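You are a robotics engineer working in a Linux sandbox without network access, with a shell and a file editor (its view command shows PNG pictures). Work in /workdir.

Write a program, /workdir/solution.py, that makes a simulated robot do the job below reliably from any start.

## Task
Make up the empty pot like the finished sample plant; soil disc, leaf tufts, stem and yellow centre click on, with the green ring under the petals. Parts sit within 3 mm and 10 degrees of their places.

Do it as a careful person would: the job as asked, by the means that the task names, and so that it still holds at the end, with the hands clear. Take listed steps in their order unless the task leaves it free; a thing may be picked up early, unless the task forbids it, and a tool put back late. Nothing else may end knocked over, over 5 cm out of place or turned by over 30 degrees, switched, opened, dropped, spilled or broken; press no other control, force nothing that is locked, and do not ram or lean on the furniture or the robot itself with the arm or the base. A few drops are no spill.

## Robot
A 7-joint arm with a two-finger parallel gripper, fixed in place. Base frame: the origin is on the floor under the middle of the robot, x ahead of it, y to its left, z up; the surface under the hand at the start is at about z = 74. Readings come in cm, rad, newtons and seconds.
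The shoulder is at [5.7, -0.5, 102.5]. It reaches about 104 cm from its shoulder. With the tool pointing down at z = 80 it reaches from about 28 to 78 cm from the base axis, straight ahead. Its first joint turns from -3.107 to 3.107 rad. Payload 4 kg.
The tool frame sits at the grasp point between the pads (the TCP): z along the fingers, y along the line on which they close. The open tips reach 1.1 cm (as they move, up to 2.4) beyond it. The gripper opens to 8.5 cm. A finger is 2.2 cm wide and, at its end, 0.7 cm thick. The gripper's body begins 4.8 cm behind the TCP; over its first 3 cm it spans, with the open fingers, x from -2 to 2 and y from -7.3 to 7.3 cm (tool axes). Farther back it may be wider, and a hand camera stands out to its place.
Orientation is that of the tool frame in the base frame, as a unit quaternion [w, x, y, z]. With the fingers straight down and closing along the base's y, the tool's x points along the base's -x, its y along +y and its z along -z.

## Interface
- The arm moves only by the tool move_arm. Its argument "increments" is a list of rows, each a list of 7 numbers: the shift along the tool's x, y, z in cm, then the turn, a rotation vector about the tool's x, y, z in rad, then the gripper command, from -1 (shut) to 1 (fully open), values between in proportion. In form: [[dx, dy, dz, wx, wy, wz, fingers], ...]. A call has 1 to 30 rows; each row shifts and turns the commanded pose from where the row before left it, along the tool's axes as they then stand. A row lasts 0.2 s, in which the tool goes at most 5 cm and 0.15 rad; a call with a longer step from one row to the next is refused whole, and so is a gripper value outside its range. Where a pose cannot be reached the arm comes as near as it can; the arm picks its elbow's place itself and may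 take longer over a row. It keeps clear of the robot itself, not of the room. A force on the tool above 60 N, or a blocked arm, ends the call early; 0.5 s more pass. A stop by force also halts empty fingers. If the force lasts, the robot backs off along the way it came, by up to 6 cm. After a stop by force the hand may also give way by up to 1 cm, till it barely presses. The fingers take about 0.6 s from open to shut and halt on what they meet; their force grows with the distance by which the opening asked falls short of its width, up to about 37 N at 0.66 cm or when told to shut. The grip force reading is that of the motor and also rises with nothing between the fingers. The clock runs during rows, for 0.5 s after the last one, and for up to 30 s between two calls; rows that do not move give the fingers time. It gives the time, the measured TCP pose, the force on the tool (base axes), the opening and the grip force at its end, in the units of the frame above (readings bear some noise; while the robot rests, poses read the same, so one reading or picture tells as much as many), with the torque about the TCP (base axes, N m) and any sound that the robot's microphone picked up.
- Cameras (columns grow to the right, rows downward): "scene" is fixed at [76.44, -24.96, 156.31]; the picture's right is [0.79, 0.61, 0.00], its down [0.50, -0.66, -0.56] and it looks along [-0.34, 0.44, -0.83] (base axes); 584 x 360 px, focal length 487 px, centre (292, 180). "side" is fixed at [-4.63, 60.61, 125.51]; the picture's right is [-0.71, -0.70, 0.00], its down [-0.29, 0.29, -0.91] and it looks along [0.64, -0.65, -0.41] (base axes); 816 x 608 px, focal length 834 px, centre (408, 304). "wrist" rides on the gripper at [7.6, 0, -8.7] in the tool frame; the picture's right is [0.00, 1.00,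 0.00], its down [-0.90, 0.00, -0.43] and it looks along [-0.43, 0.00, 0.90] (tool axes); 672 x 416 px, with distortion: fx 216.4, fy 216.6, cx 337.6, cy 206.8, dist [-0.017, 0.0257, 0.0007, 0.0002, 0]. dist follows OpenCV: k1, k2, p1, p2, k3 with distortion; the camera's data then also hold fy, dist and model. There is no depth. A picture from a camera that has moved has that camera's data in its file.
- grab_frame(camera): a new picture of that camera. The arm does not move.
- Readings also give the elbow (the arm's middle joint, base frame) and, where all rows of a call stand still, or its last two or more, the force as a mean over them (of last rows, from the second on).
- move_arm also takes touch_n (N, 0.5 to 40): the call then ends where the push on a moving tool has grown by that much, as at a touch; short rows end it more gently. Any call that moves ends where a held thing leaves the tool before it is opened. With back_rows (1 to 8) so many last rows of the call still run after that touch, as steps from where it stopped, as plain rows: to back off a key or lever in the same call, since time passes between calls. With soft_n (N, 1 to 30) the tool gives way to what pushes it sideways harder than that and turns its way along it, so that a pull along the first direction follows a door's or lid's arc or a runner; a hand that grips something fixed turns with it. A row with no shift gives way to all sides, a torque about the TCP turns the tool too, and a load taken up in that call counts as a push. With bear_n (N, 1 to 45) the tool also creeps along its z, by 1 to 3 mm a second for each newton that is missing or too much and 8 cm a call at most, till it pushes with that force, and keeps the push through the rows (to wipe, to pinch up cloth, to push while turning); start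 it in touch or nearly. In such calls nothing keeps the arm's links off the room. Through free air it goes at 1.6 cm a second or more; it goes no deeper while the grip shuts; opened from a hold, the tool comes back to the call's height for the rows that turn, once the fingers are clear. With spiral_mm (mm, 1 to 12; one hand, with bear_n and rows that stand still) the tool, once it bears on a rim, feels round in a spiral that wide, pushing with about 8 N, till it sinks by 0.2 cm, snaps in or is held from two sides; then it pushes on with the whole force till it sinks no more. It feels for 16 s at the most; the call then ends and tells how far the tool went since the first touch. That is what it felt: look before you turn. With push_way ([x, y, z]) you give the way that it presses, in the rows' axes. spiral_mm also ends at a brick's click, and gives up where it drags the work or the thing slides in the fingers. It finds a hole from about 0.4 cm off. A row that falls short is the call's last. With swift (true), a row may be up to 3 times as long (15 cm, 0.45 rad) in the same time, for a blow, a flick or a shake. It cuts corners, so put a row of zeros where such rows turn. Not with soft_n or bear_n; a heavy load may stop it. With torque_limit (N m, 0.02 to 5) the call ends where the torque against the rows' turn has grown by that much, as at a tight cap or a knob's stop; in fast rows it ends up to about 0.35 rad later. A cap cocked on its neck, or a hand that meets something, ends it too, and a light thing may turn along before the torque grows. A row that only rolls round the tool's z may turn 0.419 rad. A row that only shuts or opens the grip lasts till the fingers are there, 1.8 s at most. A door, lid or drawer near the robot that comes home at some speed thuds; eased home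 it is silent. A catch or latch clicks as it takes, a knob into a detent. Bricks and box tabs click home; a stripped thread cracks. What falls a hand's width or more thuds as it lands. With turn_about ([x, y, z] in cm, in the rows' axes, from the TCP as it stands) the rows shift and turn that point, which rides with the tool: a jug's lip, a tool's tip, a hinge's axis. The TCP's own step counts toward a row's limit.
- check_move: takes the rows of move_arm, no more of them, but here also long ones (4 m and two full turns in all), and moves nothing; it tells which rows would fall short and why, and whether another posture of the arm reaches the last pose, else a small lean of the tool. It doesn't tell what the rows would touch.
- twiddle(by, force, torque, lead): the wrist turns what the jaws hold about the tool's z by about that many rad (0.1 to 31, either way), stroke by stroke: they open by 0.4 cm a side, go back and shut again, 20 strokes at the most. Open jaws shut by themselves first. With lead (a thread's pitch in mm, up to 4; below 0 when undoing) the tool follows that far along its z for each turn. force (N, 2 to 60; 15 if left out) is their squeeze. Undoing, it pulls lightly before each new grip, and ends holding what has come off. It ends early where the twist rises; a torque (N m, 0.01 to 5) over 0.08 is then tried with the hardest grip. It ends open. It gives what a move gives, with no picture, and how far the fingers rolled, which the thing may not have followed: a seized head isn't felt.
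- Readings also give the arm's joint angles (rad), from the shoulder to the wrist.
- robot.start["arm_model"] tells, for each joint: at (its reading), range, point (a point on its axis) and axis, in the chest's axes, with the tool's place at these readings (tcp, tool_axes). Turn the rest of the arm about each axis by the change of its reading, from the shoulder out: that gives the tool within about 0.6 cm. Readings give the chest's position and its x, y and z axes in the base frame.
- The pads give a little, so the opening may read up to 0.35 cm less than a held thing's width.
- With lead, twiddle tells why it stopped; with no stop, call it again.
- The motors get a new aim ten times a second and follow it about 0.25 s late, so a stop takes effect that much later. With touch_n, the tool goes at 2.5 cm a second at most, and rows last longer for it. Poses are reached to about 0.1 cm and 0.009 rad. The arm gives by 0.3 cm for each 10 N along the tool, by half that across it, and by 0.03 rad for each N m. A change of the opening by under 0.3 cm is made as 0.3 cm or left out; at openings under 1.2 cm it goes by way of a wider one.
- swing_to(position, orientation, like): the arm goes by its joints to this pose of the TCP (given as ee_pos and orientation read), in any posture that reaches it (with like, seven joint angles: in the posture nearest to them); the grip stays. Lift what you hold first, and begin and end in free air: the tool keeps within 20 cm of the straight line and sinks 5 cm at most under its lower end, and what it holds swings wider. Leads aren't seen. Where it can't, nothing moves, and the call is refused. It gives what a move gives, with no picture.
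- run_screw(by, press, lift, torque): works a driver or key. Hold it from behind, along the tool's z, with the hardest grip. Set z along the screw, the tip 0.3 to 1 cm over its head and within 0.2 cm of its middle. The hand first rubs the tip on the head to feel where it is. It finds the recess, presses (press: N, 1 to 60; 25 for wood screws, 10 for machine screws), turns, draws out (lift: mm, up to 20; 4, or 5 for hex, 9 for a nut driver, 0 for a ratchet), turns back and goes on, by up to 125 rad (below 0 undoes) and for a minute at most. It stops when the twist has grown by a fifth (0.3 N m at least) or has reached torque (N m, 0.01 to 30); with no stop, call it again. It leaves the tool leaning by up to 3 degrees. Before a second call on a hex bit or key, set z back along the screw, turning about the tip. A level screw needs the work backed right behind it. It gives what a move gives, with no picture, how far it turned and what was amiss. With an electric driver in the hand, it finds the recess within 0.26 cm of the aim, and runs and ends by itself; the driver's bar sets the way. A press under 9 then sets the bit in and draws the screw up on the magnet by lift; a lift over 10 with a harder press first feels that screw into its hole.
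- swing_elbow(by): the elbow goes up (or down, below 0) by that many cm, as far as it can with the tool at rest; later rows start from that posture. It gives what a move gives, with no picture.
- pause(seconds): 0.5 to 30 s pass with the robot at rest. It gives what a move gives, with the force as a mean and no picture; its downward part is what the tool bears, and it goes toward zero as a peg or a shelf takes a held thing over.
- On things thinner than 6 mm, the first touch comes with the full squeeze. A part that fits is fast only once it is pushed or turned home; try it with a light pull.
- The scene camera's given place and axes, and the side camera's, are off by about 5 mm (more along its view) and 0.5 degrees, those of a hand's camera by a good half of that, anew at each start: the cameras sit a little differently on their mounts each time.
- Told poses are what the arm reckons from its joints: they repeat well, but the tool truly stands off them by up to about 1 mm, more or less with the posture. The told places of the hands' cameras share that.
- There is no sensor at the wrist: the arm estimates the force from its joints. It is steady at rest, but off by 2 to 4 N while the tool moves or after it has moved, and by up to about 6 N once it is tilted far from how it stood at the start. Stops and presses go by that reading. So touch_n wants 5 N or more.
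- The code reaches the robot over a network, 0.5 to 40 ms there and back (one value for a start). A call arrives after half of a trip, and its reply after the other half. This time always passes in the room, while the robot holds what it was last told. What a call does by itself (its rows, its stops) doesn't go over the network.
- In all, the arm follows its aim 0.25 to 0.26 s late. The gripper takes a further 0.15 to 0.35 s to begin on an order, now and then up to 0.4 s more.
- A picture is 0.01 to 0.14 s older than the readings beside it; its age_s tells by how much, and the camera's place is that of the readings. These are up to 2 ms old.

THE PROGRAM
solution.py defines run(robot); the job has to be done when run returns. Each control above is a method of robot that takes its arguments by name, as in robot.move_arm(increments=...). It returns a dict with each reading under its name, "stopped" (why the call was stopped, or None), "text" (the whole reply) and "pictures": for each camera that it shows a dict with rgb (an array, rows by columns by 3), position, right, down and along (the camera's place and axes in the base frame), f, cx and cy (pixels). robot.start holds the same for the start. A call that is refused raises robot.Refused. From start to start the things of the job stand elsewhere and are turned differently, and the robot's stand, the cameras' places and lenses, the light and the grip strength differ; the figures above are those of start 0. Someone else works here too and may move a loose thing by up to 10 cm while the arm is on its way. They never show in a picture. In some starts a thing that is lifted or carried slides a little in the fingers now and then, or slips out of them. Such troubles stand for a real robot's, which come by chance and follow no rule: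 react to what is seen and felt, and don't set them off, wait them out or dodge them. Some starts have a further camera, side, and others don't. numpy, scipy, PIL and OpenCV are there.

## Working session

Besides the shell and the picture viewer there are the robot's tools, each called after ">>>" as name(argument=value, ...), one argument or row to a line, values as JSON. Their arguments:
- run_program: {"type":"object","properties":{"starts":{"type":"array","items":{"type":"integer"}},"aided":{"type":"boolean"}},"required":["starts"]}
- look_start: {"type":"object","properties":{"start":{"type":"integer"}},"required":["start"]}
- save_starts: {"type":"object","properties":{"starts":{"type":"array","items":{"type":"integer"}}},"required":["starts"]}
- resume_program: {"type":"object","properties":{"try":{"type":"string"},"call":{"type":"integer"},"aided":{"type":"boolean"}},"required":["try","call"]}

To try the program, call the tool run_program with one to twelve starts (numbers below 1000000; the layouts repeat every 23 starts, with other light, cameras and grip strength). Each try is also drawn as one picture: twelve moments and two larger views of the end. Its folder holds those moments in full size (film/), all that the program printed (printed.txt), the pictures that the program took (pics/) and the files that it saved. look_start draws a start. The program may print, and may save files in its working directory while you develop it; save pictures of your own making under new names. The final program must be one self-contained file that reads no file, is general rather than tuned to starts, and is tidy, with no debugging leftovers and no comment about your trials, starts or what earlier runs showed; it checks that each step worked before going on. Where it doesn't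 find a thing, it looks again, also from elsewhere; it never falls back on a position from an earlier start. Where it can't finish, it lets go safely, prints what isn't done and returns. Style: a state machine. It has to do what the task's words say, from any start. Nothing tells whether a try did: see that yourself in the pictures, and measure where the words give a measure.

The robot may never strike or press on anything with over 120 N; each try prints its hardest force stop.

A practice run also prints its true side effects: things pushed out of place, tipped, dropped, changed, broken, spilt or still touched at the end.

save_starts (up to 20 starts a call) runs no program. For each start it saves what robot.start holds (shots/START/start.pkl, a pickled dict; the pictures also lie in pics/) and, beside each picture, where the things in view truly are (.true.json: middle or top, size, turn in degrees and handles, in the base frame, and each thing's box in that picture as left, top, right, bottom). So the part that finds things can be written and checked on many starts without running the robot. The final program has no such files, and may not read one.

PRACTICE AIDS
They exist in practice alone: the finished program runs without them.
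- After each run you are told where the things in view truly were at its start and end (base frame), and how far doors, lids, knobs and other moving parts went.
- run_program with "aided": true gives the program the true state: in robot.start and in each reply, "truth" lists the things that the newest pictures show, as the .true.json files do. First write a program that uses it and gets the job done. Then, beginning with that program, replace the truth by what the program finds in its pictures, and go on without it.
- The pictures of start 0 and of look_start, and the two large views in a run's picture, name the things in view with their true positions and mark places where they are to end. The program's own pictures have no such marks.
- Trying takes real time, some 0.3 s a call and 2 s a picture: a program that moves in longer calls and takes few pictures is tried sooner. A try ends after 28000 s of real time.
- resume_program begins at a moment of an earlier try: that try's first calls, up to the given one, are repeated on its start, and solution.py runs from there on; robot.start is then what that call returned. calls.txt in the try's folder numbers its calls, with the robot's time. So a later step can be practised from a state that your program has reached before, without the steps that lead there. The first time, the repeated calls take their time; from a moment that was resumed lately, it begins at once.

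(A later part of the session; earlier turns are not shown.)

```bash
cd /workdir && ls && wc -l src/*.py
```

```text
__pycache__
ba.pkl
ba.py
base.py
brief.py
build.py
calib.pkl
calib0.py
col.pkl
col.py
crop.py
ds.py
geo.py
lg.sh
lib.py
pad.py
pics
runs
rv.py
sheet.py
shots
shp.py
sol_v1_dev.py
solution.py
src
start0
summ.py
tfind.py
v
xp.py
   98 src/a_head.py
   60 src/b_hand.py
  164 src/c_vision.py
  133 src/d_parts.py
   56 src/dev_tail.py
  107 src/e_fit.py
  180 src/f_find.py
  198 src/g_arm.py
  619 src/h_job.py
 1615 total
```

```bash
cd /workdir && cat src/a_head.py src/b_hand.py src/c_vision.py
```

```text
"""Make up the empty pot like the sample plant.

Everything is measured with the wrist camera: it is calibrated on the finger pads, and
simple solid models of the parts are fitted to colour maps of its pictures.
Lengths are in cm, angles in rad, and poses are 4 x 4 matrices in the base frame.
A part's frame has its origin in the middle of its underside and z along its axis.
"""
from dataclasses import dataclass, field

import cv2
import numpy as np
from scipy.ndimage import map_coordinates, maximum_filter1d
from scipy.optimize import least_squares
from scipy.spatial.transform import Rotation

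TABLE_Z = 74.0
BOARD_Z = 74.9
BOARD_SIZE = np.array([32.0, 84.0])
UP = np.array([0.0, 0.0, 1.0])


# ---------------------------------------------------------------- geometry

def turn(vector):
    return cv2.Rodrigues(np.asarray(vector, float))[0]


def turn_vector(matrix):
    return Rotation.from_matrix(matrix).as_rotvec()


def frame(position=(0, 0, 0), axes=np.eye(3)):
    pose = np.eye(4)
    pose[:3, :3], pose[:3, 3] = axes, position
    return pose


def place(pose, points):
    return np.asarray(points, float) @ pose[:3, :3].T + pose[:3, 3]


def shifted(pose, shift):
    return frame(shift) @ pose


def seen_from(reference, pose):
    return np.linalg.inv(reference) @ pose


def unit(vector):
    return np.asarray(vector, float) / max(np.linalg.norm(vector), 1e-9)


def wrap(angle):
    return (angle + np.pi) % (2 * np.pi) - np.pi


def level(angle):
    """The horizontal unit vector with this heading."""
    return np.array([np.cos(angle), np.sin(angle), 0.0])


def bearing(vector):
    return np.arctan2(vector[1], vector[0])


def swing(start, end):
    """The shortest rotation vector that takes one direction to another."""
    normal = np.cross(start, end)
    return unit(normal) * np.arctan2(np.linalg.norm(normal), np.dot(start, end))


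def lean(pose):
    """The angle between a part's axis and the vertical."""
    return np.arccos(np.clip(pose[2, 2], -1, 1))


def apart(first, second):
    """The horizontal distance between two points."""
    return np.hypot(first[0] - second[0], first[1] - second[1])


def lathe(*profile, at=(0, 0), sides=20):
    """Points of a convex solid of revolution, from (radius, height) pairs."""
    angles = np.arange(sides) * 2 * np.pi / sides
    return np.vstack([np.c_[at[0] + r * np.cos(angles), at[1] + r * np.sin(angles),
                            np.full(sides, z)] for r, z in profile])


def whorl(first, *outline):
    """Six leaves round the axis; each is given by (radius, half width, height) triples."""
    leaf = np.array([(r, side * w, z) for r, w, z in outline for side in (1, -1)])
    return [leaf @ turn(UP * (first + k * np.pi / 3)).T for k in range(6)]


def box(xs, ys, zs):
    return np.array([(x, y, z) for x in xs for y in ys for z in zs], float)


# ---------------------------------------------------------------- the hand's shape

FULL_GAP = 8.52


def finger_tip(gap):
    """How far the finger tips reach beyond the TCP at this opening."""
    return 2.4 - 1.3 * (max(gap, 0) / 8.5) ** 2.4


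def hand_solids(gap):
    """Convex solids that enclose the fingers, their links and the palm (tool frame)."""
    inner, tip = gap / 2, finger_tip(gap)
    reach = 6.4 + gap / 8.5
    finger = [
        np.vstack([box((-0.85, 0.85), (inner, inner + 0.7), (tip,)),
                   box((-1.1, 1.1), (inner, inner + 0.7), (tip - 0.3, tip - 3.9))]),
        np.vstack([box((-1.1, 1.1), (inner, inner + 0.8), (tip - 0.6,)),
                   box((-1.1, 1.1), (inner, inner + 1.4), (tip - 1.2, tip - 3.9))]),
        np.vstack([box((-1.5, 1.5), (inner, inner + 1.9), (tip - 3.3,)),
                   box((-2.0, 2.0), (min(inner, 0.7), inner + 2.3), (-6.0,))]),
        np.vstack([box((-1.4, 1.4), (inner + 1, inner + 2.4), (tip - 3.7,)),
                   box((-1.4, 1.4), (inner + 1, reach), (tip - 5.6 - gap / 8.5, -7.8))]),
    ]
    palm = box((-2.0, 2.0), (-3.8, 3.8), (-4.8, -9.8))
    return finger + [solid * [1, -1, 1] for solid in finger] + [palm]


def hand_points(gap):
    """Points spread over the whole hand, with its camera and wrist (tool frame)."""
    solids = hand_solids(gap) + [
        box((6.5, 10), (-4.5, 4.5), (-8.3, -12)), box((3, 8.5), (-4.5, 4.5), (-11, -18)),
        box((-5.5, -3), (-1.6, 1.6), (-8, -12)), lathe((3.8, -9.8), (3.8, -13), sides=10),
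        lathe((4.7, -13), (4.7, -22), sides=10), lathe((4.7, -22), (4.7, -31), sides=6)]
    points = np.vstack([(a[:, None] * share + a[None] * (1 - share)).reshape(-1, 3)
                        for a in solids for share in (1, 0.8, 0.5)])
    sparse = points[np.unique(np.round(points / 1.2), axis=0, return_index=True)[1]]
    return np.vstack(hand_solids(gap) + [sparse])


def distances(points, posts):
    """How far each point is beside and above each post (x, y, radius, top) that is near."""
    posts = np.reshape(posts, (-1, 4))
    low, high = points.min(axis=0), points.max(axis=0)
    reach = posts[:, 2:3] + 3
    posts = posts[np.all((posts[:, :2] > low[:2] - reach) & (posts[:, :2] < high[:2] + reach), axis=1)]
    points = points[points[:, 2] < np.max(posts[:, 3], initial=0) + 3]
    beside = np.hypot(points[:, :1] - posts[:, 0], points[:, 1:2] - posts[:, 1]) - posts[:, 2]
    return beside, points[:, 2:] - posts[:, 3]


def clearance(points, posts):
    return np.min(np.maximum(*distances(points, posts)), initial=3.0)


def rise_needed(points, posts, margin):
    beside, above = distances(points, posts)
    return np.max((margin - above)[beside < margin], initial=0.0)


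# ---------------------------------------------------------------- pictures

WOOD_CHROMA = np.array([0.15, -0.50])

# Outlines in the plane (ln R/G, ln B/G) once the wood is balanced, and their edges' softness.
COLOURS = {
    'green': ([(0.0, -0.52), (-0.18, -0.28), (-1.5, -0.28), (-1.5, -2.4), (-0.9, -2.4), (-0.2, -0.95)], 0.05),
    'red': ([(0.48, 0.4), (2.4, 0.4), (2.4, -0.95), (0.8, -0.8), (0.48, -0.55)], 0.10),
    'yellow': ([(0.05, -0.70), (0.5, -0.70), (0.7, -1.2), (0.7, -2.4), (0.05, -2.4)], 0.05),
    'drab': ([(-0.08, 0.02), (0.42, 0.02), (0.42, -0.42), (0.1, -0.37), (-0.08, -0.22)], 0.02),
    'lime': ([(0.0, -0.75), (0.0, -2.8), (-0.6, -2.8), (-0.2, -0.95)], 0.03),
    'blue': ([(-0.1, 0.06), (-0.1, 0.95), (-1.5, 0.95), (-1.5, 0.06)], 0.04),
    'board': ([(-0.075, -0.04), (-0.27, -0.04), (-0.27, -0.25), (-0.075, -0.27)], 0.015),
    'wood': ([(0.05, -0.39), (0.28, -0.39), (0.28, -0.68), (0.05, -0.68)], 0.02),
}


def colour_table(outline, softness):
    table = np.zeros((400, 450), np.float32)
    cv2.fillPoly(table, [np.int32(np.round((np.array(outline) + [2, 3]) * 100))], 1)
    return cv2.GaussianBlur(table, (0, 0), softness * 100)


COLOUR_TABLES = {name: colour_table(*entry) for name, entry in COLOURS.items()}


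def chroma(rgb):
    logs = np.log(cv2.GaussianBlur(rgb.astype(np.float32), (0, 0), 0.7) + 4)
    return logs[..., [0, 2]] - logs[..., [1]]


def white_balance(rgb):
    """The shift of chroma that gives the table's wood its usual colour."""
    pixels = chroma(rgb)[rgb[..., 1] > 40]
    wood = np.array([0.12, -0.40])
    for reach in (0.2, 0.12, 0.08, 0.08):
        near = pixels[np.all(np.abs(pixels - wood) < [0.7 * reach, reach], axis=1)]
        if len(near):
            wood = np.median(near, axis=0)
    return WOOD_CHROMA - wood


@dataclass
class Eye:
    """What has been learnt of the wrist camera: its true mounting and its colour cast."""
    mounting: np.ndarray = field(default_factory=lambda: np.eye(4))
    balance: np.ndarray = None


class View:
    """An undistorted wrist picture, with the pose and opening of the hand that took it."""

    def __init__(self, picture, tool, gap, eye):
        self.tool, self.gap, self.eye = tool, gap, eye
        self.told = frame(picture['position'],
                          np.array([picture['right'], picture['down'], picture['along']]).T)
        self.lens = np.array([[picture['f'], 0, picture['cx']],
                              [0, picture.get('fy', picture['f']), picture['cy']], [0, 0, 1]])
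        distortion = np.array(picture.get('dist', np.zeros(5)), float)
        raw = np.ascontiguousarray(picture['rgb'], np.uint8)
        self.rgb = cv2.undistort(raw, self.lens, distortion)
        self.size = np.array(raw.shape[1::-1])
        self.free = cv2.undistort(np.ones(raw.shape[:2], np.float32), self.lens, distortion)
        hand = self.outline([place(tool, solid) for solid in hand_solids(gap)], 1)
        self.free = np.uint8(self.free > 0.99) * (1 - hand)
        self.load = None
        self.maps = {}

    @property
    def camera(self):
        return self.told @ self.eye.mounting

    def matrix(self, mounting=None):
        camera = self.camera if mounting is None else self.told @ mounting
        return self.lens @ np.linalg.inv(camera)[:3]

    def project(self, points, mounting=None):
        return project(self.matrix(mounting), points)

    def ray(self, pixel):
        return unit(self.camera[:3, :3] @ np.linalg.solve(self.lens, [pixel[0], pixel[1], 1]))

    def colour(self, name):
        """How much each pixel looks like this colour, from 0 to 1."""
        if name == 'hole':
            grey = cv2.GaussianBlur(np.float32(self.rgb.max(axis=2)), (0, 0), 0.7) + 4
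            round_about = cv2.morphologyEx(grey, cv2.MORPH_CLOSE, cv2.getStructuringElement(cv2.MORPH_ELLIPSE, (15, 15)))
            return np.clip((0.88 - grey / round_about) / 0.25, 0, 1)
        if name not in self.maps:
            index = np.float32((chroma(self.rgb) + self.eye.balance + [2, 3]) * 100)
            self.maps[name] = cv2.remap(COLOUR_TABLES[name], index, None, cv2.INTER_LINEAR)
        return self.maps[name]

    def outline(self, solids, margin):
        """A mask of the pixels that these solids cover, widened by a margin in pixels."""
        mask = np.zeros(self.size[::-1], np.uint8)
        matrix = self.matrix()
        for solid in solids:
            if np.max(solid @ matrix[2, :3] + matrix[2, 3]) > 1:
                fill(mask, project(matrix, solid), 1)
        return cv2.dilate(mask, np.ones((2 * margin + 1, 2 * margin + 1), np.uint8))


def project(matrix, points):
    pixels = np.asarray(points, float) @ matrix[:, :3].T + matrix[:, 3]
    return pixels[..., :2] / np.maximum(pixels[..., 2:], 0.5)


def fill(canvas, pixels, value):
    corners = np.int32(np.round(np.clip(pixels, -20000, 20000) * 16))
    cv2.fillConvexPoly(canvas, cv2.convexHull(corners), value, shift=4)


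def sample(image, pixels):
    return map_coordinates(image, [pixels[..., 1], pixels[..., 0]], order=1, mode='nearest')


def mounting_of(vector):
    return frame(vector[:3], turn(vector[3:]))


# Edges of an open finger pad that stand out against the table: ends and number of samples.
PAD_EDGES = [((0.82, 4.4, 1.1), (0.82, 4.8, 1.1), 6),
             ((0.7, 4.265, 1.1), (-0.7, 4.265, 1.1), 12),
             ((-1.1, 4.265, 0.7), (-1.1, 4.265, -2.2), 20)]


def calibrate(views):
    """The camera's true mounting, from the open pads in views with different backgrounds."""
    view = views[0]
    grey = cv2.GaussianBlur(np.mean([v.rgb[..., 0] for v in views], axis=0), (0, 0), 0.7)
    points, normals = [], []
    for side in ([1, 1, 1], [1, -1, 1]):
        middle = view.project(place(view.tool, np.multiply([0, 4.5, -0.5], side)), np.eye(4))
        for start, end, count in PAD_EDGES:
            edge = place(view.tool, np.linspace(start, end, count) * side)
            pixels = view.project(edge, np.eye(4))
            normal = unit((pixels[-1] - pixels[0])[::-1] * [1, -1])
            points.append(edge)
            normals += [normal * np.sign(normal @ (pixels[0] - middle))] * count
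    points, normals = np.vstack(points), np.array(normals)

    def contrast(shift):
        pixels = view.project(points, frame(shift))
        outer, inner = sample(grey, pixels + normals), sample(grey, pixels - normals)
        return np.sum((outer - inner) / (outer + inner + 10))

    across = np.arange(-1, 1.01, 0.08)
    error = np.r_[max(box(across, across, np.arange(-0.9, 0.91, 0.3)), key=contrast), 0, 0, 0]
    offsets = np.arange(-3, 3.01, 0.1)
    for _ in range(3):
        pixels = view.project(points, mounting_of(error))
        steps = [sample(grey, pixels + normals * (t + 1)) - sample(grey, pixels + normals * (t - 1))
                 for t in offsets]
        found = pixels + normals * offsets[np.argmax(steps, axis=0), None]

        def misfit(x):
            off = np.sum((view.project(points, mounting_of(x)) - found) * normals, axis=1)
            return np.r_[off / 0.5, x[:3] / 0.3, x[3:] / 0.002]

        error = least_squares(misfit, error, loss='soft_l1').x
    return mounting_of(error)
```

```bash
cd /workdir && cat src/d_parts.py src/e_fit.py
```

```text
# ---------------------------------------------------------------- the parts

@dataclass(frozen=True, eq=False)
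class Kind:
    name: str
    colour: str
    model: list            # painted solids, as the colour maps show them
    radius: float
    height: float
    period: float = 0.0    # angle after which it looks the same again; 0 if it is round
    hold: float = 0.0      # height of the point that the pads take
    depth: float = 0.0     # how far the finger tips reach past that point
    floor: float = 0.0     # height that the finger tips have to stay above
    width: float = 0.0     # opening when it is held
    opening: float = 0.0   # opening to come down on it with
    seat: float = 0.0      # height of its place above the pot's underside
    entry: float = 0.0     # how far above its place it first meets what takes it
    clicks: bool = False
    mark: list = None      # the foot or the hole, which shows best where it is in the hand


def painted(colour, *solids, strength=1.0):
    return [(colour, strength, solid) for solid in solids]


PEGS = [2.9 * level(np.pi / 4 + k * np.pi / 2) for k in range(4)]
PEG_MODEL = painted('green', lathe((0.31, 0), (0.31, 0.85), sides=10))


def model_at(model, pose):
    return [(colour, strength, place(pose, solid)) for colour, strength, solid in model]


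POT = Kind('pot', 'drab', radius=5.05, height=7.5, model=(
    painted(None, lathe((4.4, 0), (4.8, 5.5), sides=40))
    + painted('drab', lathe((5.0, 5.9), (5.1, 7.4), sides=40))))

DISC = Kind('soil disc', 'drab', radius=4.45, height=3.5, period=np.pi / 2, model=(
    painted('drab', lathe((4.42, 0), (4.42, 0.8), sides=40))
    + [solid for peg in PEGS for solid in model_at(PEG_MODEL, frame(peg + 0.8 * UP))]
    + painted('drab', lathe((0.8, 0.8), (0.8, 2.6))) + model_at(PEG_MODEL, frame(2.6 * UP))),
    hold=1.9, depth=0.75, floor=1.05, width=1.6, opening=3.2, seat=5.8, entry=1.7, clicks=True)

TUFT = Kind('leaf tuft', 'green', radius=1.7, height=7.7, model=(
    painted('green', lathe((1.13, 4.37), (1.45, 5.7), (0.89, 7.23)), strength=0.45)
    + painted('green', lathe((0.52, 0), (0.52, 1.95)),
              lathe((0.52, 1.95), (1.13, 4.37), (1.07, 5.75), (0.51, 7.18)))),
    mark=(painted('green', lathe((0.54, 0), (0.54, 1.95)))
          + painted(None, lathe((0.9, 2.6), (1.9, 5.9), (0.9, 7.7)))),
    hold=5.9, depth=0.9, floor=4.0, width=3.35, opening=5.2, seat=6.6, entry=0.9, clicks=True)

STEM = Kind('stem', 'green', radius=0.6, height=12.65, model=painted(
    'green', lathe((0.57, 0), (0.57, 1.74)), lathe((0.35, 1), (0.35, 9.9)),
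    lathe((0.61, 9.75), (0.61, 10.0)), lathe((0.27, 9.9), (0.27, 12.48))),
    mark=painted('green', lathe((0.57, 0), (0.57, 1.74)), lathe((0.35, 1), (0.35, 5)))
    + painted(None, lathe((0.7, 4.5), (0.7, 12.7))),
    hold=9.9, depth=1.6, floor=7.0, width=1.16, opening=2.8, seat=8.4, entry=0.9, clicks=True)

SEPALS = Kind('green ring', 'green', radius=1.0, height=1.0, period=np.pi / 3, model=painted(
    'green', *whorl(0, (0.9, 0.6, 0.22), (1.6, 0.45, 0.47), (2.0, 0.05, 0.63)), lathe((1.02, 0), (1.02, 1))),
    mark=painted('hole', lathe((0.29, 1.0))),
    hold=0.65, depth=0.42, floor=0.2, width=1.95, opening=3.6, seat=18.4, entry=2.65)

PETALS = Kind('petal ring', 'red', radius=2.9, height=1.5, period=np.pi / 3, model=painted(
    'red', *whorl(0, (0.5, 0.4, 0), (1.63, 1.38, 0.62), (2.52, 0.75, 1.16), (2.89, 0.08, 1.38)),
    *whorl(np.pi / 6, (0.4, 0.3, 0.3), (1.71, 1.01, 1.19), (2.27, 0.08, 1.55)), lathe((0.65, 0), (0.65, 0.8))),
    mark=painted('hole', lathe((0.29, 0.8))),
    hold=1.3, depth=0.85, floor=0.25, width=5.04, opening=6.8, seat=19.4, entry=1.65)

CENTRE = Kind('yellow centre', 'yellow', radius=0.75, height=1.75, model=painted(
    'yellow', lathe((0.63, 0.09), (0.63, 1.54), (0.43, 1.83))),
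    hold=1.1, depth=0.5, floor=0.55, width=1.5, opening=3.2, seat=20.33, entry=0.75, clicks=True)

ASSEMBLY = [DISC, TUFT, TUFT, TUFT, TUFT, STEM, SEPALS, PETALS, CENTRE]


@dataclass(eq=False)
class Thing:
    kind: Kind
    pose: np.ndarray
    score: float = 0.0

    def point(self, height):
        return place(self.pose, height * UP)

    @property
    def middle(self):
        return self.point(self.kind.height / 2)

    def solids(self):
        """Solids that enclose all that shows of it."""
        solids = [solid for _, _, solid in self.kind.model]
        if self.kind is TUFT:
            solids.append(lathe((1.1, 4), (1.75, 5.9), (0.9, 7.7)))
        return [place(self.pose, solid) for solid in solids]

    def confuses(self, view, pose, colours):
        """Whether it may cover a model at this pose in this view, or be taken for it."""
        camera = view.camera[:3, 3]
        in_front = apart(camera, self.middle) < apart(camera, pose[:3, 3]) + self.kind.radius
        above = self.point(self.kind.height)[2] > pose[2, 3] + 2
        return self.kind.colour in colours or (in_front and above)

    def posts(self):
        """Upright cylinders (x, y, radius, top) that enclose it."""
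        kind = self.kind
        count = 1 + int(kind.height * np.sin(lean(self.pose)) / 0.7)
        centres = [self.point(h) for h in np.linspace(kind.height, 0, count)]
        return [(x, y, kind.radius, z + kind.radius * np.sin(lean(self.pose))) for x, y, z in centres]


class Clutter:
    """Something that is not part of the job and has to be left alone."""

    def __init__(self, footprint, margin, top):
        self.footprint, self.margin, self.top = footprint[:, :2], margin, top

    def solids(self):
        corners = cv2.convexHull(np.float32(self.footprint))[:, 0]
        profile = (self.margin, TABLE_Z), (self.margin, self.top)
        return [np.vstack([lathe(*profile, at=corner, sides=8) for corner in corners])]

    def confuses(self, view, pose, colours):
        nearest = np.linalg.norm(self.footprint - view.camera[:2, 3], axis=1).min() - self.margin
        return self.top > pose[2, 3] + 4 and nearest < apart(view.camera[:3, 3], pose[:3, 3]) + 3

    def covers(self, point):
        return np.linalg.norm(self.footprint - point[:2], axis=1).min() < self.margin

    def posts(self):
        return [(x, y, self.margin, self.top) for x, y in np.unique(np.round(self.footprint), axis=0)]


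# ---------------------------------------------------------------- fitting models to pictures

class Patch:
    """The piece of one view in which a model is compared with the colour maps.

    A model is a list of (colour, strength, solid); later solids are painted over earlier ones.
    Where a solid of no fixed colour (None) shows, the picture is left out of the comparison.
    """

    def __init__(self, view, model, pose, others, margin):
        self.model, self.matrix = model, view.matrix()
        self.points = np.vstack([solid for _, _, solid in model])
        self.cuts = np.cumsum([len(solid) for _, _, solid in model])[:-1]
        self.colours = sorted({colour for colour, _, _ in model if colour})
        pixels = view.project(place(pose, self.points))
        self.low = np.clip(pixels.min(axis=0) - margin, 0, view.size).astype(int)
        high = np.clip(pixels.max(axis=0) + margin, 0, view.size).astype(int)
        self.size = high - self.low
        self.usable = self.size.min() > 8 and place(seen_from(view.camera, pose), [0, 0, 0])[2] > 3
        if self.usable:
            window = np.s_[self.low[1]:high[1], self.low[0]:high[0]]
            hidden = [solid for other in others if other.confuses(view, pose, self.colours)
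                      for solid in other.solids()]
            self.weight = np.float32(view.free[window] * (1 - view.outline(hidden, 2)[window]))
            if view.load is not None:
                self.weight *= 1 - view.load[window]
            self.seen = [view.colour(colour)[window] for colour in self.colours]
            self.fine = 2 if self.size.prod() > 15000 else 4
            self.weight *= 1 - cv2.dilate(np.uint8(self.draw(pose, [None])[0] > 0.5), np.ones((5, 5), np.uint8))

    def draw(self, pose, colours=None):
        pixels = (project(self.matrix @ pose, self.points) - self.low + 0.5) * self.fine - 0.5
        pieces = np.split(pixels, self.cuts)
        drawings = []
        for colour in colours or self.colours:
            canvas = np.zeros(self.size[::-1] * self.fine, np.uint8)
            for (own, strength, _), piece in zip(self.model, pieces):
                fill(canvas, piece, int(250 * strength) if own == colour else 0)
            drawings.append(cv2.resize(canvas, tuple(self.size), interpolation=cv2.INTER_AREA) / np.float32(250))
        return drawings

    def misfit(self, pose, blur):
        step = max(1, int(blur))
        layers = [cv2.GaussianBlur(self.weight * (drawn - seen), (0, 0), blur)[::step, ::step]
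                  for drawn, seen in zip(self.draw(pose), self.seen)]
        return np.ravel(layers) * step * np.sqrt(2.8 * blur)

    def overlap(self, pose):
        """Pixel counts of what model and picture share, of the model, and of both together."""
        counts = np.zeros(3)
        for drawn, seen in zip(self.draw(pose), self.seen):
            near = cv2.dilate(np.uint8(drawn > 0), np.ones((9, 9), np.uint8)) * self.weight
            counts += [np.sum(near * layer) for layer in (np.minimum(drawn, seen), drawn, np.maximum(drawn, seen))]
        return counts


def patches_of(model, pose, views, others=(), margin=8):
    return [p for p in (Patch(view, model, pose, others, margin) for view in views) if p.usable]


def agreement(patches, pose):
    """How well a model at this pose matches the pictures, from 0 to 1."""
    shared, _, both = sum((patch.overlap(pose) for patch in patches), np.zeros(3))
    return shared / (both + 10)


def fit(model, pose, views, shift, tilt=0.0, spin=0.0, others=(), pivot=None, axes=np.eye(3), blurs=(4, 2, 1)):
    """Refine a pose so that the model matches the views; gives the pose and the agreement.

    shift and tilt tell how far the pose may be off along and about the given axes, and spin how
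    far about the part's own axis; a zero keeps that one fixed. others: things to look past.
    """
    spread = np.r_[shift, np.multiply(tilt, np.ones(3)), spin]
    free = np.flatnonzero(spread)
    extent = np.vstack([solid for _, _, solid in model])
    pivot = extent.mean(axis=0) * UP if pivot is None else np.asarray(pivot, float)
    size = np.linalg.norm(extent - pivot, axis=1).max()
    nudge = np.r_[[0.06] * 3, [0.08 / size] * 3, 0.08 / np.hypot(*extent[:, :2].T).max()]

    def moved(x):
        turned = turn(axes @ x[3:6]) @ pose[:3, :3] @ turn(UP * x[6])
        return frame(place(pose, pivot) + axes @ x[:3] - turned @ pivot, turned)

    x, patches = np.zeros(7), []
    for blur in blurs:
        patches = patches_of(model, moved(x), views, others, 6 + 3 * blur)
        if not patches:
            return pose, 0.0

        def misfit(y):
            return np.concatenate([p.misfit(moved(y), blur) for p in patches] + [y[free] / spread[free]])

        now = misfit(x)
        for _ in range(5):
            probes = np.diag(nudge * max(1, blur / 2))[free]
            slopes = np.array([(misfit(x + d) - misfit(x - d)) / 2 for d in probes])
            step = -np.linalg.solve(slopes @ slopes.T, slopes @ now) @ probes
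            trials = [(x + gain * step, misfit(x + gain * step)) for gain in (0.5, 1, 2)]
            best, then = min(trials, key=lambda trial: trial[1] @ trial[1])
            if then @ then >= now @ now:
                break
            x, now = best, then
            if np.max(np.abs(step) / nudge) < 0.15 * blur:
                break
    return moved(x), agreement(patches, moved(x))
```

```bash
cd /workdir && cat src/f_find.py src/g_arm.py
```

```text
# ---------------------------------------------------------------- finding things

class Plan:
    """A map of the work area seen from above, and the kit's board on it."""

    def __init__(self, origin, low, high, cell):
        self.cell = cell
        self.corner = origin @ frame([low[0], low[1], 0])
        self.size = tuple(int((b - a) / cell) for a, b in zip(low, high))
        self.board = origin
        self.table = np.ones(self.size[::-1], np.uint8)

    def mark_table(self, views):
        """Leave out whatever lies beyond the table's edges."""
        surface = self.occupied(views, 'wood', TABLE_Z) | self.occupied(views, 'board', BOARD_Z)
        blobs = self.blobs(surface, 1.5)
        if blobs:
            self.table[:] = 0
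            fill(self.table, place(np.linalg.inv(self.corner), blobs[0])[:, :2] / self.cell, 1)

    def points(self, mask):
        return place(self.corner, np.c_[columns, rows, 0 * rows] * self.cell)

    def votes(self, views, colours, z):
        """For each cell, how many views show one of these colours at this height."""
        plane = frame([0, 0, z]) @ self.corner @ np.diag([self.cell, self.cell, 1, 1])
        total = np.zeros(self.size[::-1], np.float32)
        rows, columns = np.indices(total.shape)
        for view in views:
            warp = (view.matrix() @ plane)[:, [0, 1, 3]]
            picture = np.float32(sum(view.colour(colour) for colour in colours) * view.free)
            ahead = warp[2, 0] * columns + warp[2, 1] * rows + warp[2, 2] > 1
            total += ahead * cv2.warpPerspective(picture, warp, self.size,
                                                 flags=cv2.WARP_INVERSE_MAP | cv2.INTER_LINEAR)
        return total

    def occupied(self, views, colour, z):
        """Cells that show this colour at this height and through which the ground hardly ever shows."""
        found = self.votes(views, [colour], z)
        clear = self.votes(views, [name for name in ('wood', 'board') if name != colour], z)
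        return self.table * ((found > min(1.2, 0.55 * len(views))) & (found > 2.2 * clear))

    def blobs(self, mask, thinnest=0.0):
        """The points of each connected patch of a mask, the largest first."""
        width = 2 * int(thinnest / self.cell / 2) + 1
        mask = cv2.morphologyEx(mask, cv2.MORPH_CLOSE, np.ones((min(width, 5),) * 2, np.uint8))
        mask = cv2.morphologyEx(mask, cv2.MORPH_OPEN, cv2.getStructuringElement(cv2.MORPH_ELLIPSE, (width, width)))
        count, labels = cv2.connectedComponents(mask)
        return sorted((self.points(labels == k) for k in range(1, count)), key=len, reverse=True)

    def inside(self, points):
        """How far these points lie inside the board's edge (below 0: outside)."""
        local = place(np.linalg.inv(self.board), points)[..., :2]
        return np.min(BOARD_SIZE / 2 - np.abs(local), axis=-1)

    def ground(self, points):
        return np.where(self.inside(points) > 0, BOARD_Z, TABLE_Z)


def find_board(views):
    """The board's frame (x across it, away from the robot) and the size of what was seen of it."""
    plan = Plan(np.eye(4), (-120, -120), (120, 120), 0.3)
    found, bare = plan.votes(views, ['board'], BOARD_Z), plan.votes(views, ['wood'], BOARD_Z)
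    blobs = plan.blobs(np.uint8(found > 0.4 + bare), 2.0)
    if not blobs or len(blobs[0]) * plan.cell ** 2 < 150:
        return None, np.zeros(2)
    centre, size, angle = cv2.minAreaRect(np.float32(blobs[0][:, :2]))
    heading = np.radians(angle) + (np.pi / 2 if size[0] > size[1] else 0)
    heading += np.pi if level(heading)[:2] @ centre < 0 else 0
    edge = plan.points((found > 0.5) & (cv2.blur(np.float32(found > bare), (3, 3)) < 0.8) & (cv2.blur(bare, (5, 5)) > 0.3))

    def misfit(x):
        plan.board = frame([x[0], x[1], 0], turn(UP * x[2]))
        return np.r_[plan.inside(edge) - 0.1, 0.1 * (x[:2] - centre), x[2] - heading]

    misfit(least_squares(misfit, [*centre, heading], loss='cauchy', f_scale=0.3).x)
    return plan.board, np.sort(size)


def find_clutter(plan, views):
    """The dish, the ball in it, and the sample plant, which stands beyond the board."""
    clutter = [Clutter(points, 0.7, top)
               for colour, z, top in (('blue', BOARD_Z + 2, BOARD_Z + 2.3), ('lime', BOARD_Z + 4, BOARD_Z + 7.1))
               for points in plan.blobs(plan.occupied(views, colour, z), 1.0)]
    for points in plan.blobs(plan.occupied(views, 'green', TABLE_Z + 11.5), 1.0):
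        if place(np.linalg.inv(plan.board), points.mean(axis=0))[0] > BOARD_SIZE[0] / 2 + 2:
            clutter.append(Clutter(points, 6.5, TABLE_Z + 23))
    return clutter


def resting_poses(kind, points, ground):
    """The ways in which a part may stand or lie on the patch of these points."""
    centre = points.mean(axis=0) * [1, 1, 0] + ground * UP
    spins = [turn(UP * kind.period * k / 3) for k in range(3 if kind.period else 1)]
    poses = [frame(centre, spin) for spin in spins]
    if kind in (SEPALS, PETALS, CENTRE):
        poses += [frame(centre + kind.height * UP, spin @ turn([np.pi, 0, 0])) for spin in spins]

    def lying(middle, heading, rise=0.0, spin=np.eye(3)):
        axes = turn(UP * heading) @ turn([0, np.pi / 2 - rise, 0]) @ spin
        return frame(middle - axes[:, 2] * kind.height / 2, axes)

    if kind in (SEPALS, CENTRE):
        poses += [lying(centre + kind.radius * UP, heading, spin=spin)
                  for heading in np.arange(12) * np.pi / 6 for spin in spins]
    if kind in (TUFT, STEM) and len(points) > 10:
        offsets = (points - centre) * [1, 1, 0]
        along = np.linalg.svd(offsets, full_matrices=False)[2][0]
        low, high = np.min(offsets @ along), np.max(offsets @ along)
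        if high - low > 0.4 * kind.height:
            rise, lift = (0.17, 1.2) if kind is TUFT else (0.0, 0.6)
            middle = centre + along * (low + high) / 2 + lift * UP
            poses += [lying(middle, bearing(along * way), rise) for way in (1, -1)]
    return poses


def settle(kind, pose, views, others, plan):
    """Fit a loose part; it scores nothing unless it rests on the ground in a possible way."""
    spin = 0.3 if kind.period else 0
    if 1 < lean(pose) < 2:
        rise = 0.08 if kind is TUFT else 0
        axes = turn(UP * bearing(pose[:, 2]))
        pose, score = fit(kind.model, pose, views, (1, 1, 0.2), (0, rise, 0.3), spin, others, axes=axes)
    else:
        tilt = 0.15 if kind in (POT, DISC, PETALS) else 0
        pose, score = fit(kind.model, pose, views, (1, 1, 0.4), (tilt, tilt, 0), spin, others)
    inside = plan.inside(pose[:3, 3])
    propped = -kind.radius - 0.3 < inside < 0.7
    if lean(pose) < (0.04 if propped or kind is POT else 0.11):
        ground = plan.ground(pose[:3, 3])
        if abs(inside) < 0.6:
            ground = min(TABLE_Z, BOARD_Z, key=lambda z: abs(z - pose[2, 3]))
        if abs(pose[2, 3] - ground) < 0.8:
            upright = frame(pose[:3, 3] * [1, 1, 0] + ground * UP, turn(UP * bearing(pose[:, 0])))
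            pose, score = fit(kind.model, upright, views, (0.5, 0.5, 0.04), 0, spin, others, blurs=(2, 1))
    lowest = min(solid[:, 2].min() for solid in Thing(kind, pose).solids())
    resting = TABLE_Z - 1.3 < lowest < plan.ground(pose[:3, 3]) + 0.9
    return pose, score * (resting and not 0.45 < lean(pose) < 1.1)


def oddness(thing, plan):
    """A small handicap for the less likely of two poses that look almost the same.

    Parts mostly stand upright, and one that has toppled off the board has its top away from it.
    """
    fell_off = -2.5 < plan.inside(thing.middle) < 0 and 1 < lean(thing.pose) < 2
    towards_board = plan.inside(thing.middle + thing.pose[:3, 2]) - plan.inside(thing.middle)
    return 0.02 * lean(thing.pose) + (0.02 * towards_board if fell_off else 0)


def find(kinds, views, plan, others=(), near=None):
    """All parts of these kinds that the views show, the best match first."""
    candidates = []
    for kind in dict.fromkeys(kinds):
        slices = {POT: (7.0,), DISC: (0.8,)}.get(kind, (0.5, 1.1))
        mask = np.max([plan.occupied(views, kind.colour, ground + z)
                       for ground in (TABLE_Z, BOARD_Z) for z in slices], axis=0)
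        for points in plan.blobs(mask, kind.radius if kind.colour == 'drab' else 0):
            centre, area = points.mean(axis=0), len(points) * plan.cell ** 2
            if (not 0.1 * kind.radius ** 2 < area < 8 * kind.radius ** 2 + 40
                    or (near is not None and apart(centre, near) > 16)
                    or any(isinstance(other, Clutter) and other.covers(centre) for other in others)):
                continue
            poses = resting_poses(kind, points, plan.ground(centre))
            scores = [agreement(patches_of(kind.model, pose, views, others), pose) for pose in poses]
            tried = []
            for score, pose in sorted(zip(scores, poses), key=lambda entry: -entry[0]):
                if score > max(0.15, 0.7 * max(scores)) and all(pose[:3, 2] @ axis < 0.7 for axis in tried):
                    tried.append(pose[:3, 2])
                    candidates.append(Thing(kind, *settle(kind, pose, views, others, plan)))
    things = []
    for thing in sorted(candidates, key=lambda candidate: oddness(candidate, plan) - candidate.score):
        taken = any(other.kind.colour == thing.kind.colour
                    and apart(other.middle, thing.middle) < max(2.5, other.kind.radius) for other in things)
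        if thing.score > (0.7 if thing.kind.colour == 'drab' else 0.45) and not taken:
            things.append(thing)
    return things


# ---------------------------------------------------------------- the arm

SHOULDER = np.array([6.0, 0.0, 102.5])
UPPER_ARM, FOREARM, WRIST_TO_TCP = 42.0, 31.4, 31.0
POINTING_DOWN = np.diag([1.0, -1.0, -1.0])
CAMERA_AT = np.array([7.6, 0.0, -8.7])
GIVE = 0.065  # how far the arm's aim lies beyond the tool for each newton that it pushes with


class Setback(Exception):
    """Something went otherwise than planned, and the work has to be looked at afresh."""


def hand_axes(heading, pitch=0.0):
    """The hand pointing down with its camera on this side; pitch swings the tips that way."""
    return turn(UP * heading) @ POINTING_DOWN @ turn([0, pitch, 0])


def tilt_and_heading(tool):
    tilt = swing(-UP, tool[:3, 2])
    return tilt, bearing(turn(-tilt) @ tool[:3, 0])


def wrist_of(tool):
    return place(tool, -WRIST_TO_TCP * UP) - SHOULDER


def outwards(point):
    return bearing(point[:2] - SHOULDER[:2])


def strain(tool, slack=0.0):
    """How awkward a pose is for the arm with its elbow up; infinite if it cannot take it."""
    wrist = wrist_of(tool)
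    span = np.linalg.norm(wrist)
    if not 27 - slack < span < 71.3 + slack:
        return np.inf
    slope = (np.arcsin(wrist[2] / span)
             - np.arccos((span ** 2 + FOREARM ** 2 - UPPER_ARM ** 2) / (2 * span * FOREARM)))
    forearm = np.cos(slope) * level(bearing(wrist)) + np.sin(slope) * UP
    bend = swing(tool[:3, 2], forearm)
    roll = np.arccos(np.clip(unit(bend) @ tool[:3, 1], -1, 1))
    if np.linalg.norm(bend) > 1.93 + slack / 20 or roll > 2.65 + slack / 10:
        return np.inf
    return 0.1 * roll ** 2 + max(0, span - 69) / 4 + 3 * max(0, 0.35 - np.linalg.norm(bend))


def interpolate(start, goal, step=3.0):
    """Poses from start to goal that turn the hand the way its last joint has room to."""
    (tilt0, heading0), (tilt1, heading1) = tilt_and_heading(start), tilt_and_heading(goal)
    side0, side1 = bearing(wrist_of(start)), bearing(wrist_of(goal))
    sweep = wrap(heading1 - side1) - wrap(heading0 - side0) + wrap(side1 - side0)
    shift = goal[:3, 3] - start[:3, 3]
    count = 1 + int(max(np.linalg.norm(shift) / step, (abs(sweep) + np.linalg.norm(tilt1 - tilt0)) / 0.13))
    return [frame(start[:3, 3] + shift * s, turn(tilt0 + (tilt1 - tilt0) * s) @ hand_axes(heading0 + sweep * s))
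            for s in np.linspace(0, 1, count + 1)]


class Arm:
    """The robot's controls in terms of poses, and its latest readings."""

    def __init__(self, robot):
        self.robot, self.eye = robot, Eye()
        self.command, self.holding, self.snapped = 1.0, None, False
        self.idle = np.zeros(3)
        self.read(robot.start)

    def read(self, reply):
        w, x, y, z = reply['orientation']
        self.tool = frame(reply['ee_pos'], Rotation.from_quat([x, y, z, w]).as_matrix())
        self.gap, self.force = reply['finger_gap'], np.array(reply['force'], float)
        lines = (reply.get('text') or '').splitlines()
        self.snapped |= any(line.startswith('heard') and 'snap' in line for line in lines)
        if self.holding is not None and self.gap < self.holding - 0.6:
            self.holding = None
            raise Setback('the part slipped out of the fingers')

    def send(self, steps, **options):
        """Run steps (shift and turn along the tool's axes); tells whether a touch ended them."""
        rows = [[float(value) for value in (*step, self.command)] for step in steps]
        for first in range(0, len(rows), 30):
            reply = self.robot.move_arm(increments=rows[first:first + 30], **options)
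            self.read(reply)
            if reply['stopped'] and not options:
                raise Setback(f'the arm was stopped: {reply["stopped"]}')
            if reply['stopped']:
                return True
        return False

    def follow(self, waypoints):
        poses = [self.tool]
        for waypoint in waypoints:
            poses += interpolate(poses[-1], waypoint, 3.5)[1:]
        steps = [seen_from(a, b) for a, b in zip(poses, poses[1:])]
        self.send([(*step[:3, 3], *turn_vector(step[:3, :3])) for step in steps])
        if np.linalg.norm(self.tool[:3, 3] - poses[-1][:3, 3]) > 1.0:
            raise Setback('the arm fell short of its goal')

    def shift(self, vector, step=3.0, **options):
        count = 1 + int(np.linalg.norm(vector) / step)
        return self.send([(*(self.tool[:3, :3].T @ vector / count), 0, 0, 0)] * count, **options)

    def feel(self, vector, force=5.0, step=0.2):
        """Shift slowly until something is touched; tells whether it was."""
        return self.shift(vector, step, touch_n=force)

    def tare(self):
        """Take the present reading as that of a tool that touches nothing."""
        self.idle = self.force

    @property
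    def load(self):
        return self.force - self.idle

    def bear(self, force, **options):
        way = [float(value) for value in self.tool[:3, :3].T @ -UP]
        self.send([(0,) * 6] * 4, bear_n=force, push_way=way, **options)

    def ease(self):
        """Take back a downward push."""
        if self.load[2] > 4:
            self.shift(GIVE * self.load[2] * UP)

    def press_home(self):
        """Push harder and harder until something snaps; tells whether a light pull then holds.

        The arm drifts sideways under load, which would lever the disc out of the pot, so
        that drift is steered out after each step.
        """
        self.snapped, steered = False, np.zeros(3)
        for force in range(8, 34, 2):
            for _ in range(3):
                side = self.load * [1, 1, 0]
                if np.linalg.norm(side) > 1.3:
                    step = unit(side) * min(0.08 * np.linalg.norm(side), 0.2)
                    self.shift(step)
                    steered += step
            if not self.snapped:
                self.bear(force)
            if self.snapped:
                break
        self.shift(GIVE * (self.load[2] - 3) * UP - steered)
        height = self.tool[2, 3]
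        self.shift(GIVE * (self.load[2] + 5) * UP)
        fast = self.tool[2, 3] < height + 0.2 or self.load[2] < -4
        self.shift(-GIVE * 5 * UP)
        return fast

    def open(self, gap):
        self.holding = None
        command = float(np.clip(2 * gap / FULL_GAP - 1, -1, 1))
        if command != self.command:
            self.command = command
            self.send([(0,) * 6])

    def shut(self):
        self.command = -1.0
        self.send([(0,) * 6])
        self.send([(0,) * 6])

    def unfold(self, goal):
        """Go by the joints to this pose, in the posture with the elbow up."""
        side = bearing(wrist_of(goal))
        x, y, z, w = Rotation.from_matrix(goal[:3, :3]).as_quat()
        like = [side, 0.3, 0, 1.4, 0, 1.0, wrap(tilt_and_heading(goal)[1] - side)]
        self.read(self.robot.swing_to(position=goal[:3, 3].tolist(), orientation=[w, x, y, z],
                                      like=[float(angle) for angle in like]))

    def look(self):
        picture = self.robot.grab_frame(camera='wrist')['pictures']['wrist']
        if self.eye.balance is None:
            self.eye.balance = white_balance(picture['rgb'])
        return View(picture, self.tool, self.gap, self.eye)


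def route(start, goal, body, posts):
    """Waypoints that lift a body of points (tool frame) over the posts on its way."""
    poses = interpolate(start, goal, 2.0)
    for _ in range(2):
        heights = []
        for pose in poses:
            points = place(pose, body)
            from_ends = min(apart(pose[:3, 3], end[:3, 3]) for end in (start, goal))
            floor = BOARD_Z + min(9.5, 1.5 + from_ends)
            heights.append(pose[2, 3] + max(rise_needed(points, posts, 1.8), floor - points[:, 2].min()))
        heights = maximum_filter1d(heights, 3)
        heights = np.minimum(np.maximum.accumulate(heights), np.maximum.accumulate(heights[::-1])[::-1])
        poses = [within_reach(shifted(pose, (z - pose[2, 3]) * UP)) for pose, z in zip(poses, heights)]
    return poses[:1] + poses + poses[-1:] + [goal]


def within_reach(tool):
    """The pose, drawn in towards the shoulder if the arm cannot stretch so far."""
    wrist = wrist_of(tool)
    excess = np.hypot(*wrist[:2]) - np.sqrt(max(72.3 ** 2 - wrist[2] ** 2, 0))
    return shifted(tool, -max(excess, 0) * level(bearing(wrist)))
```

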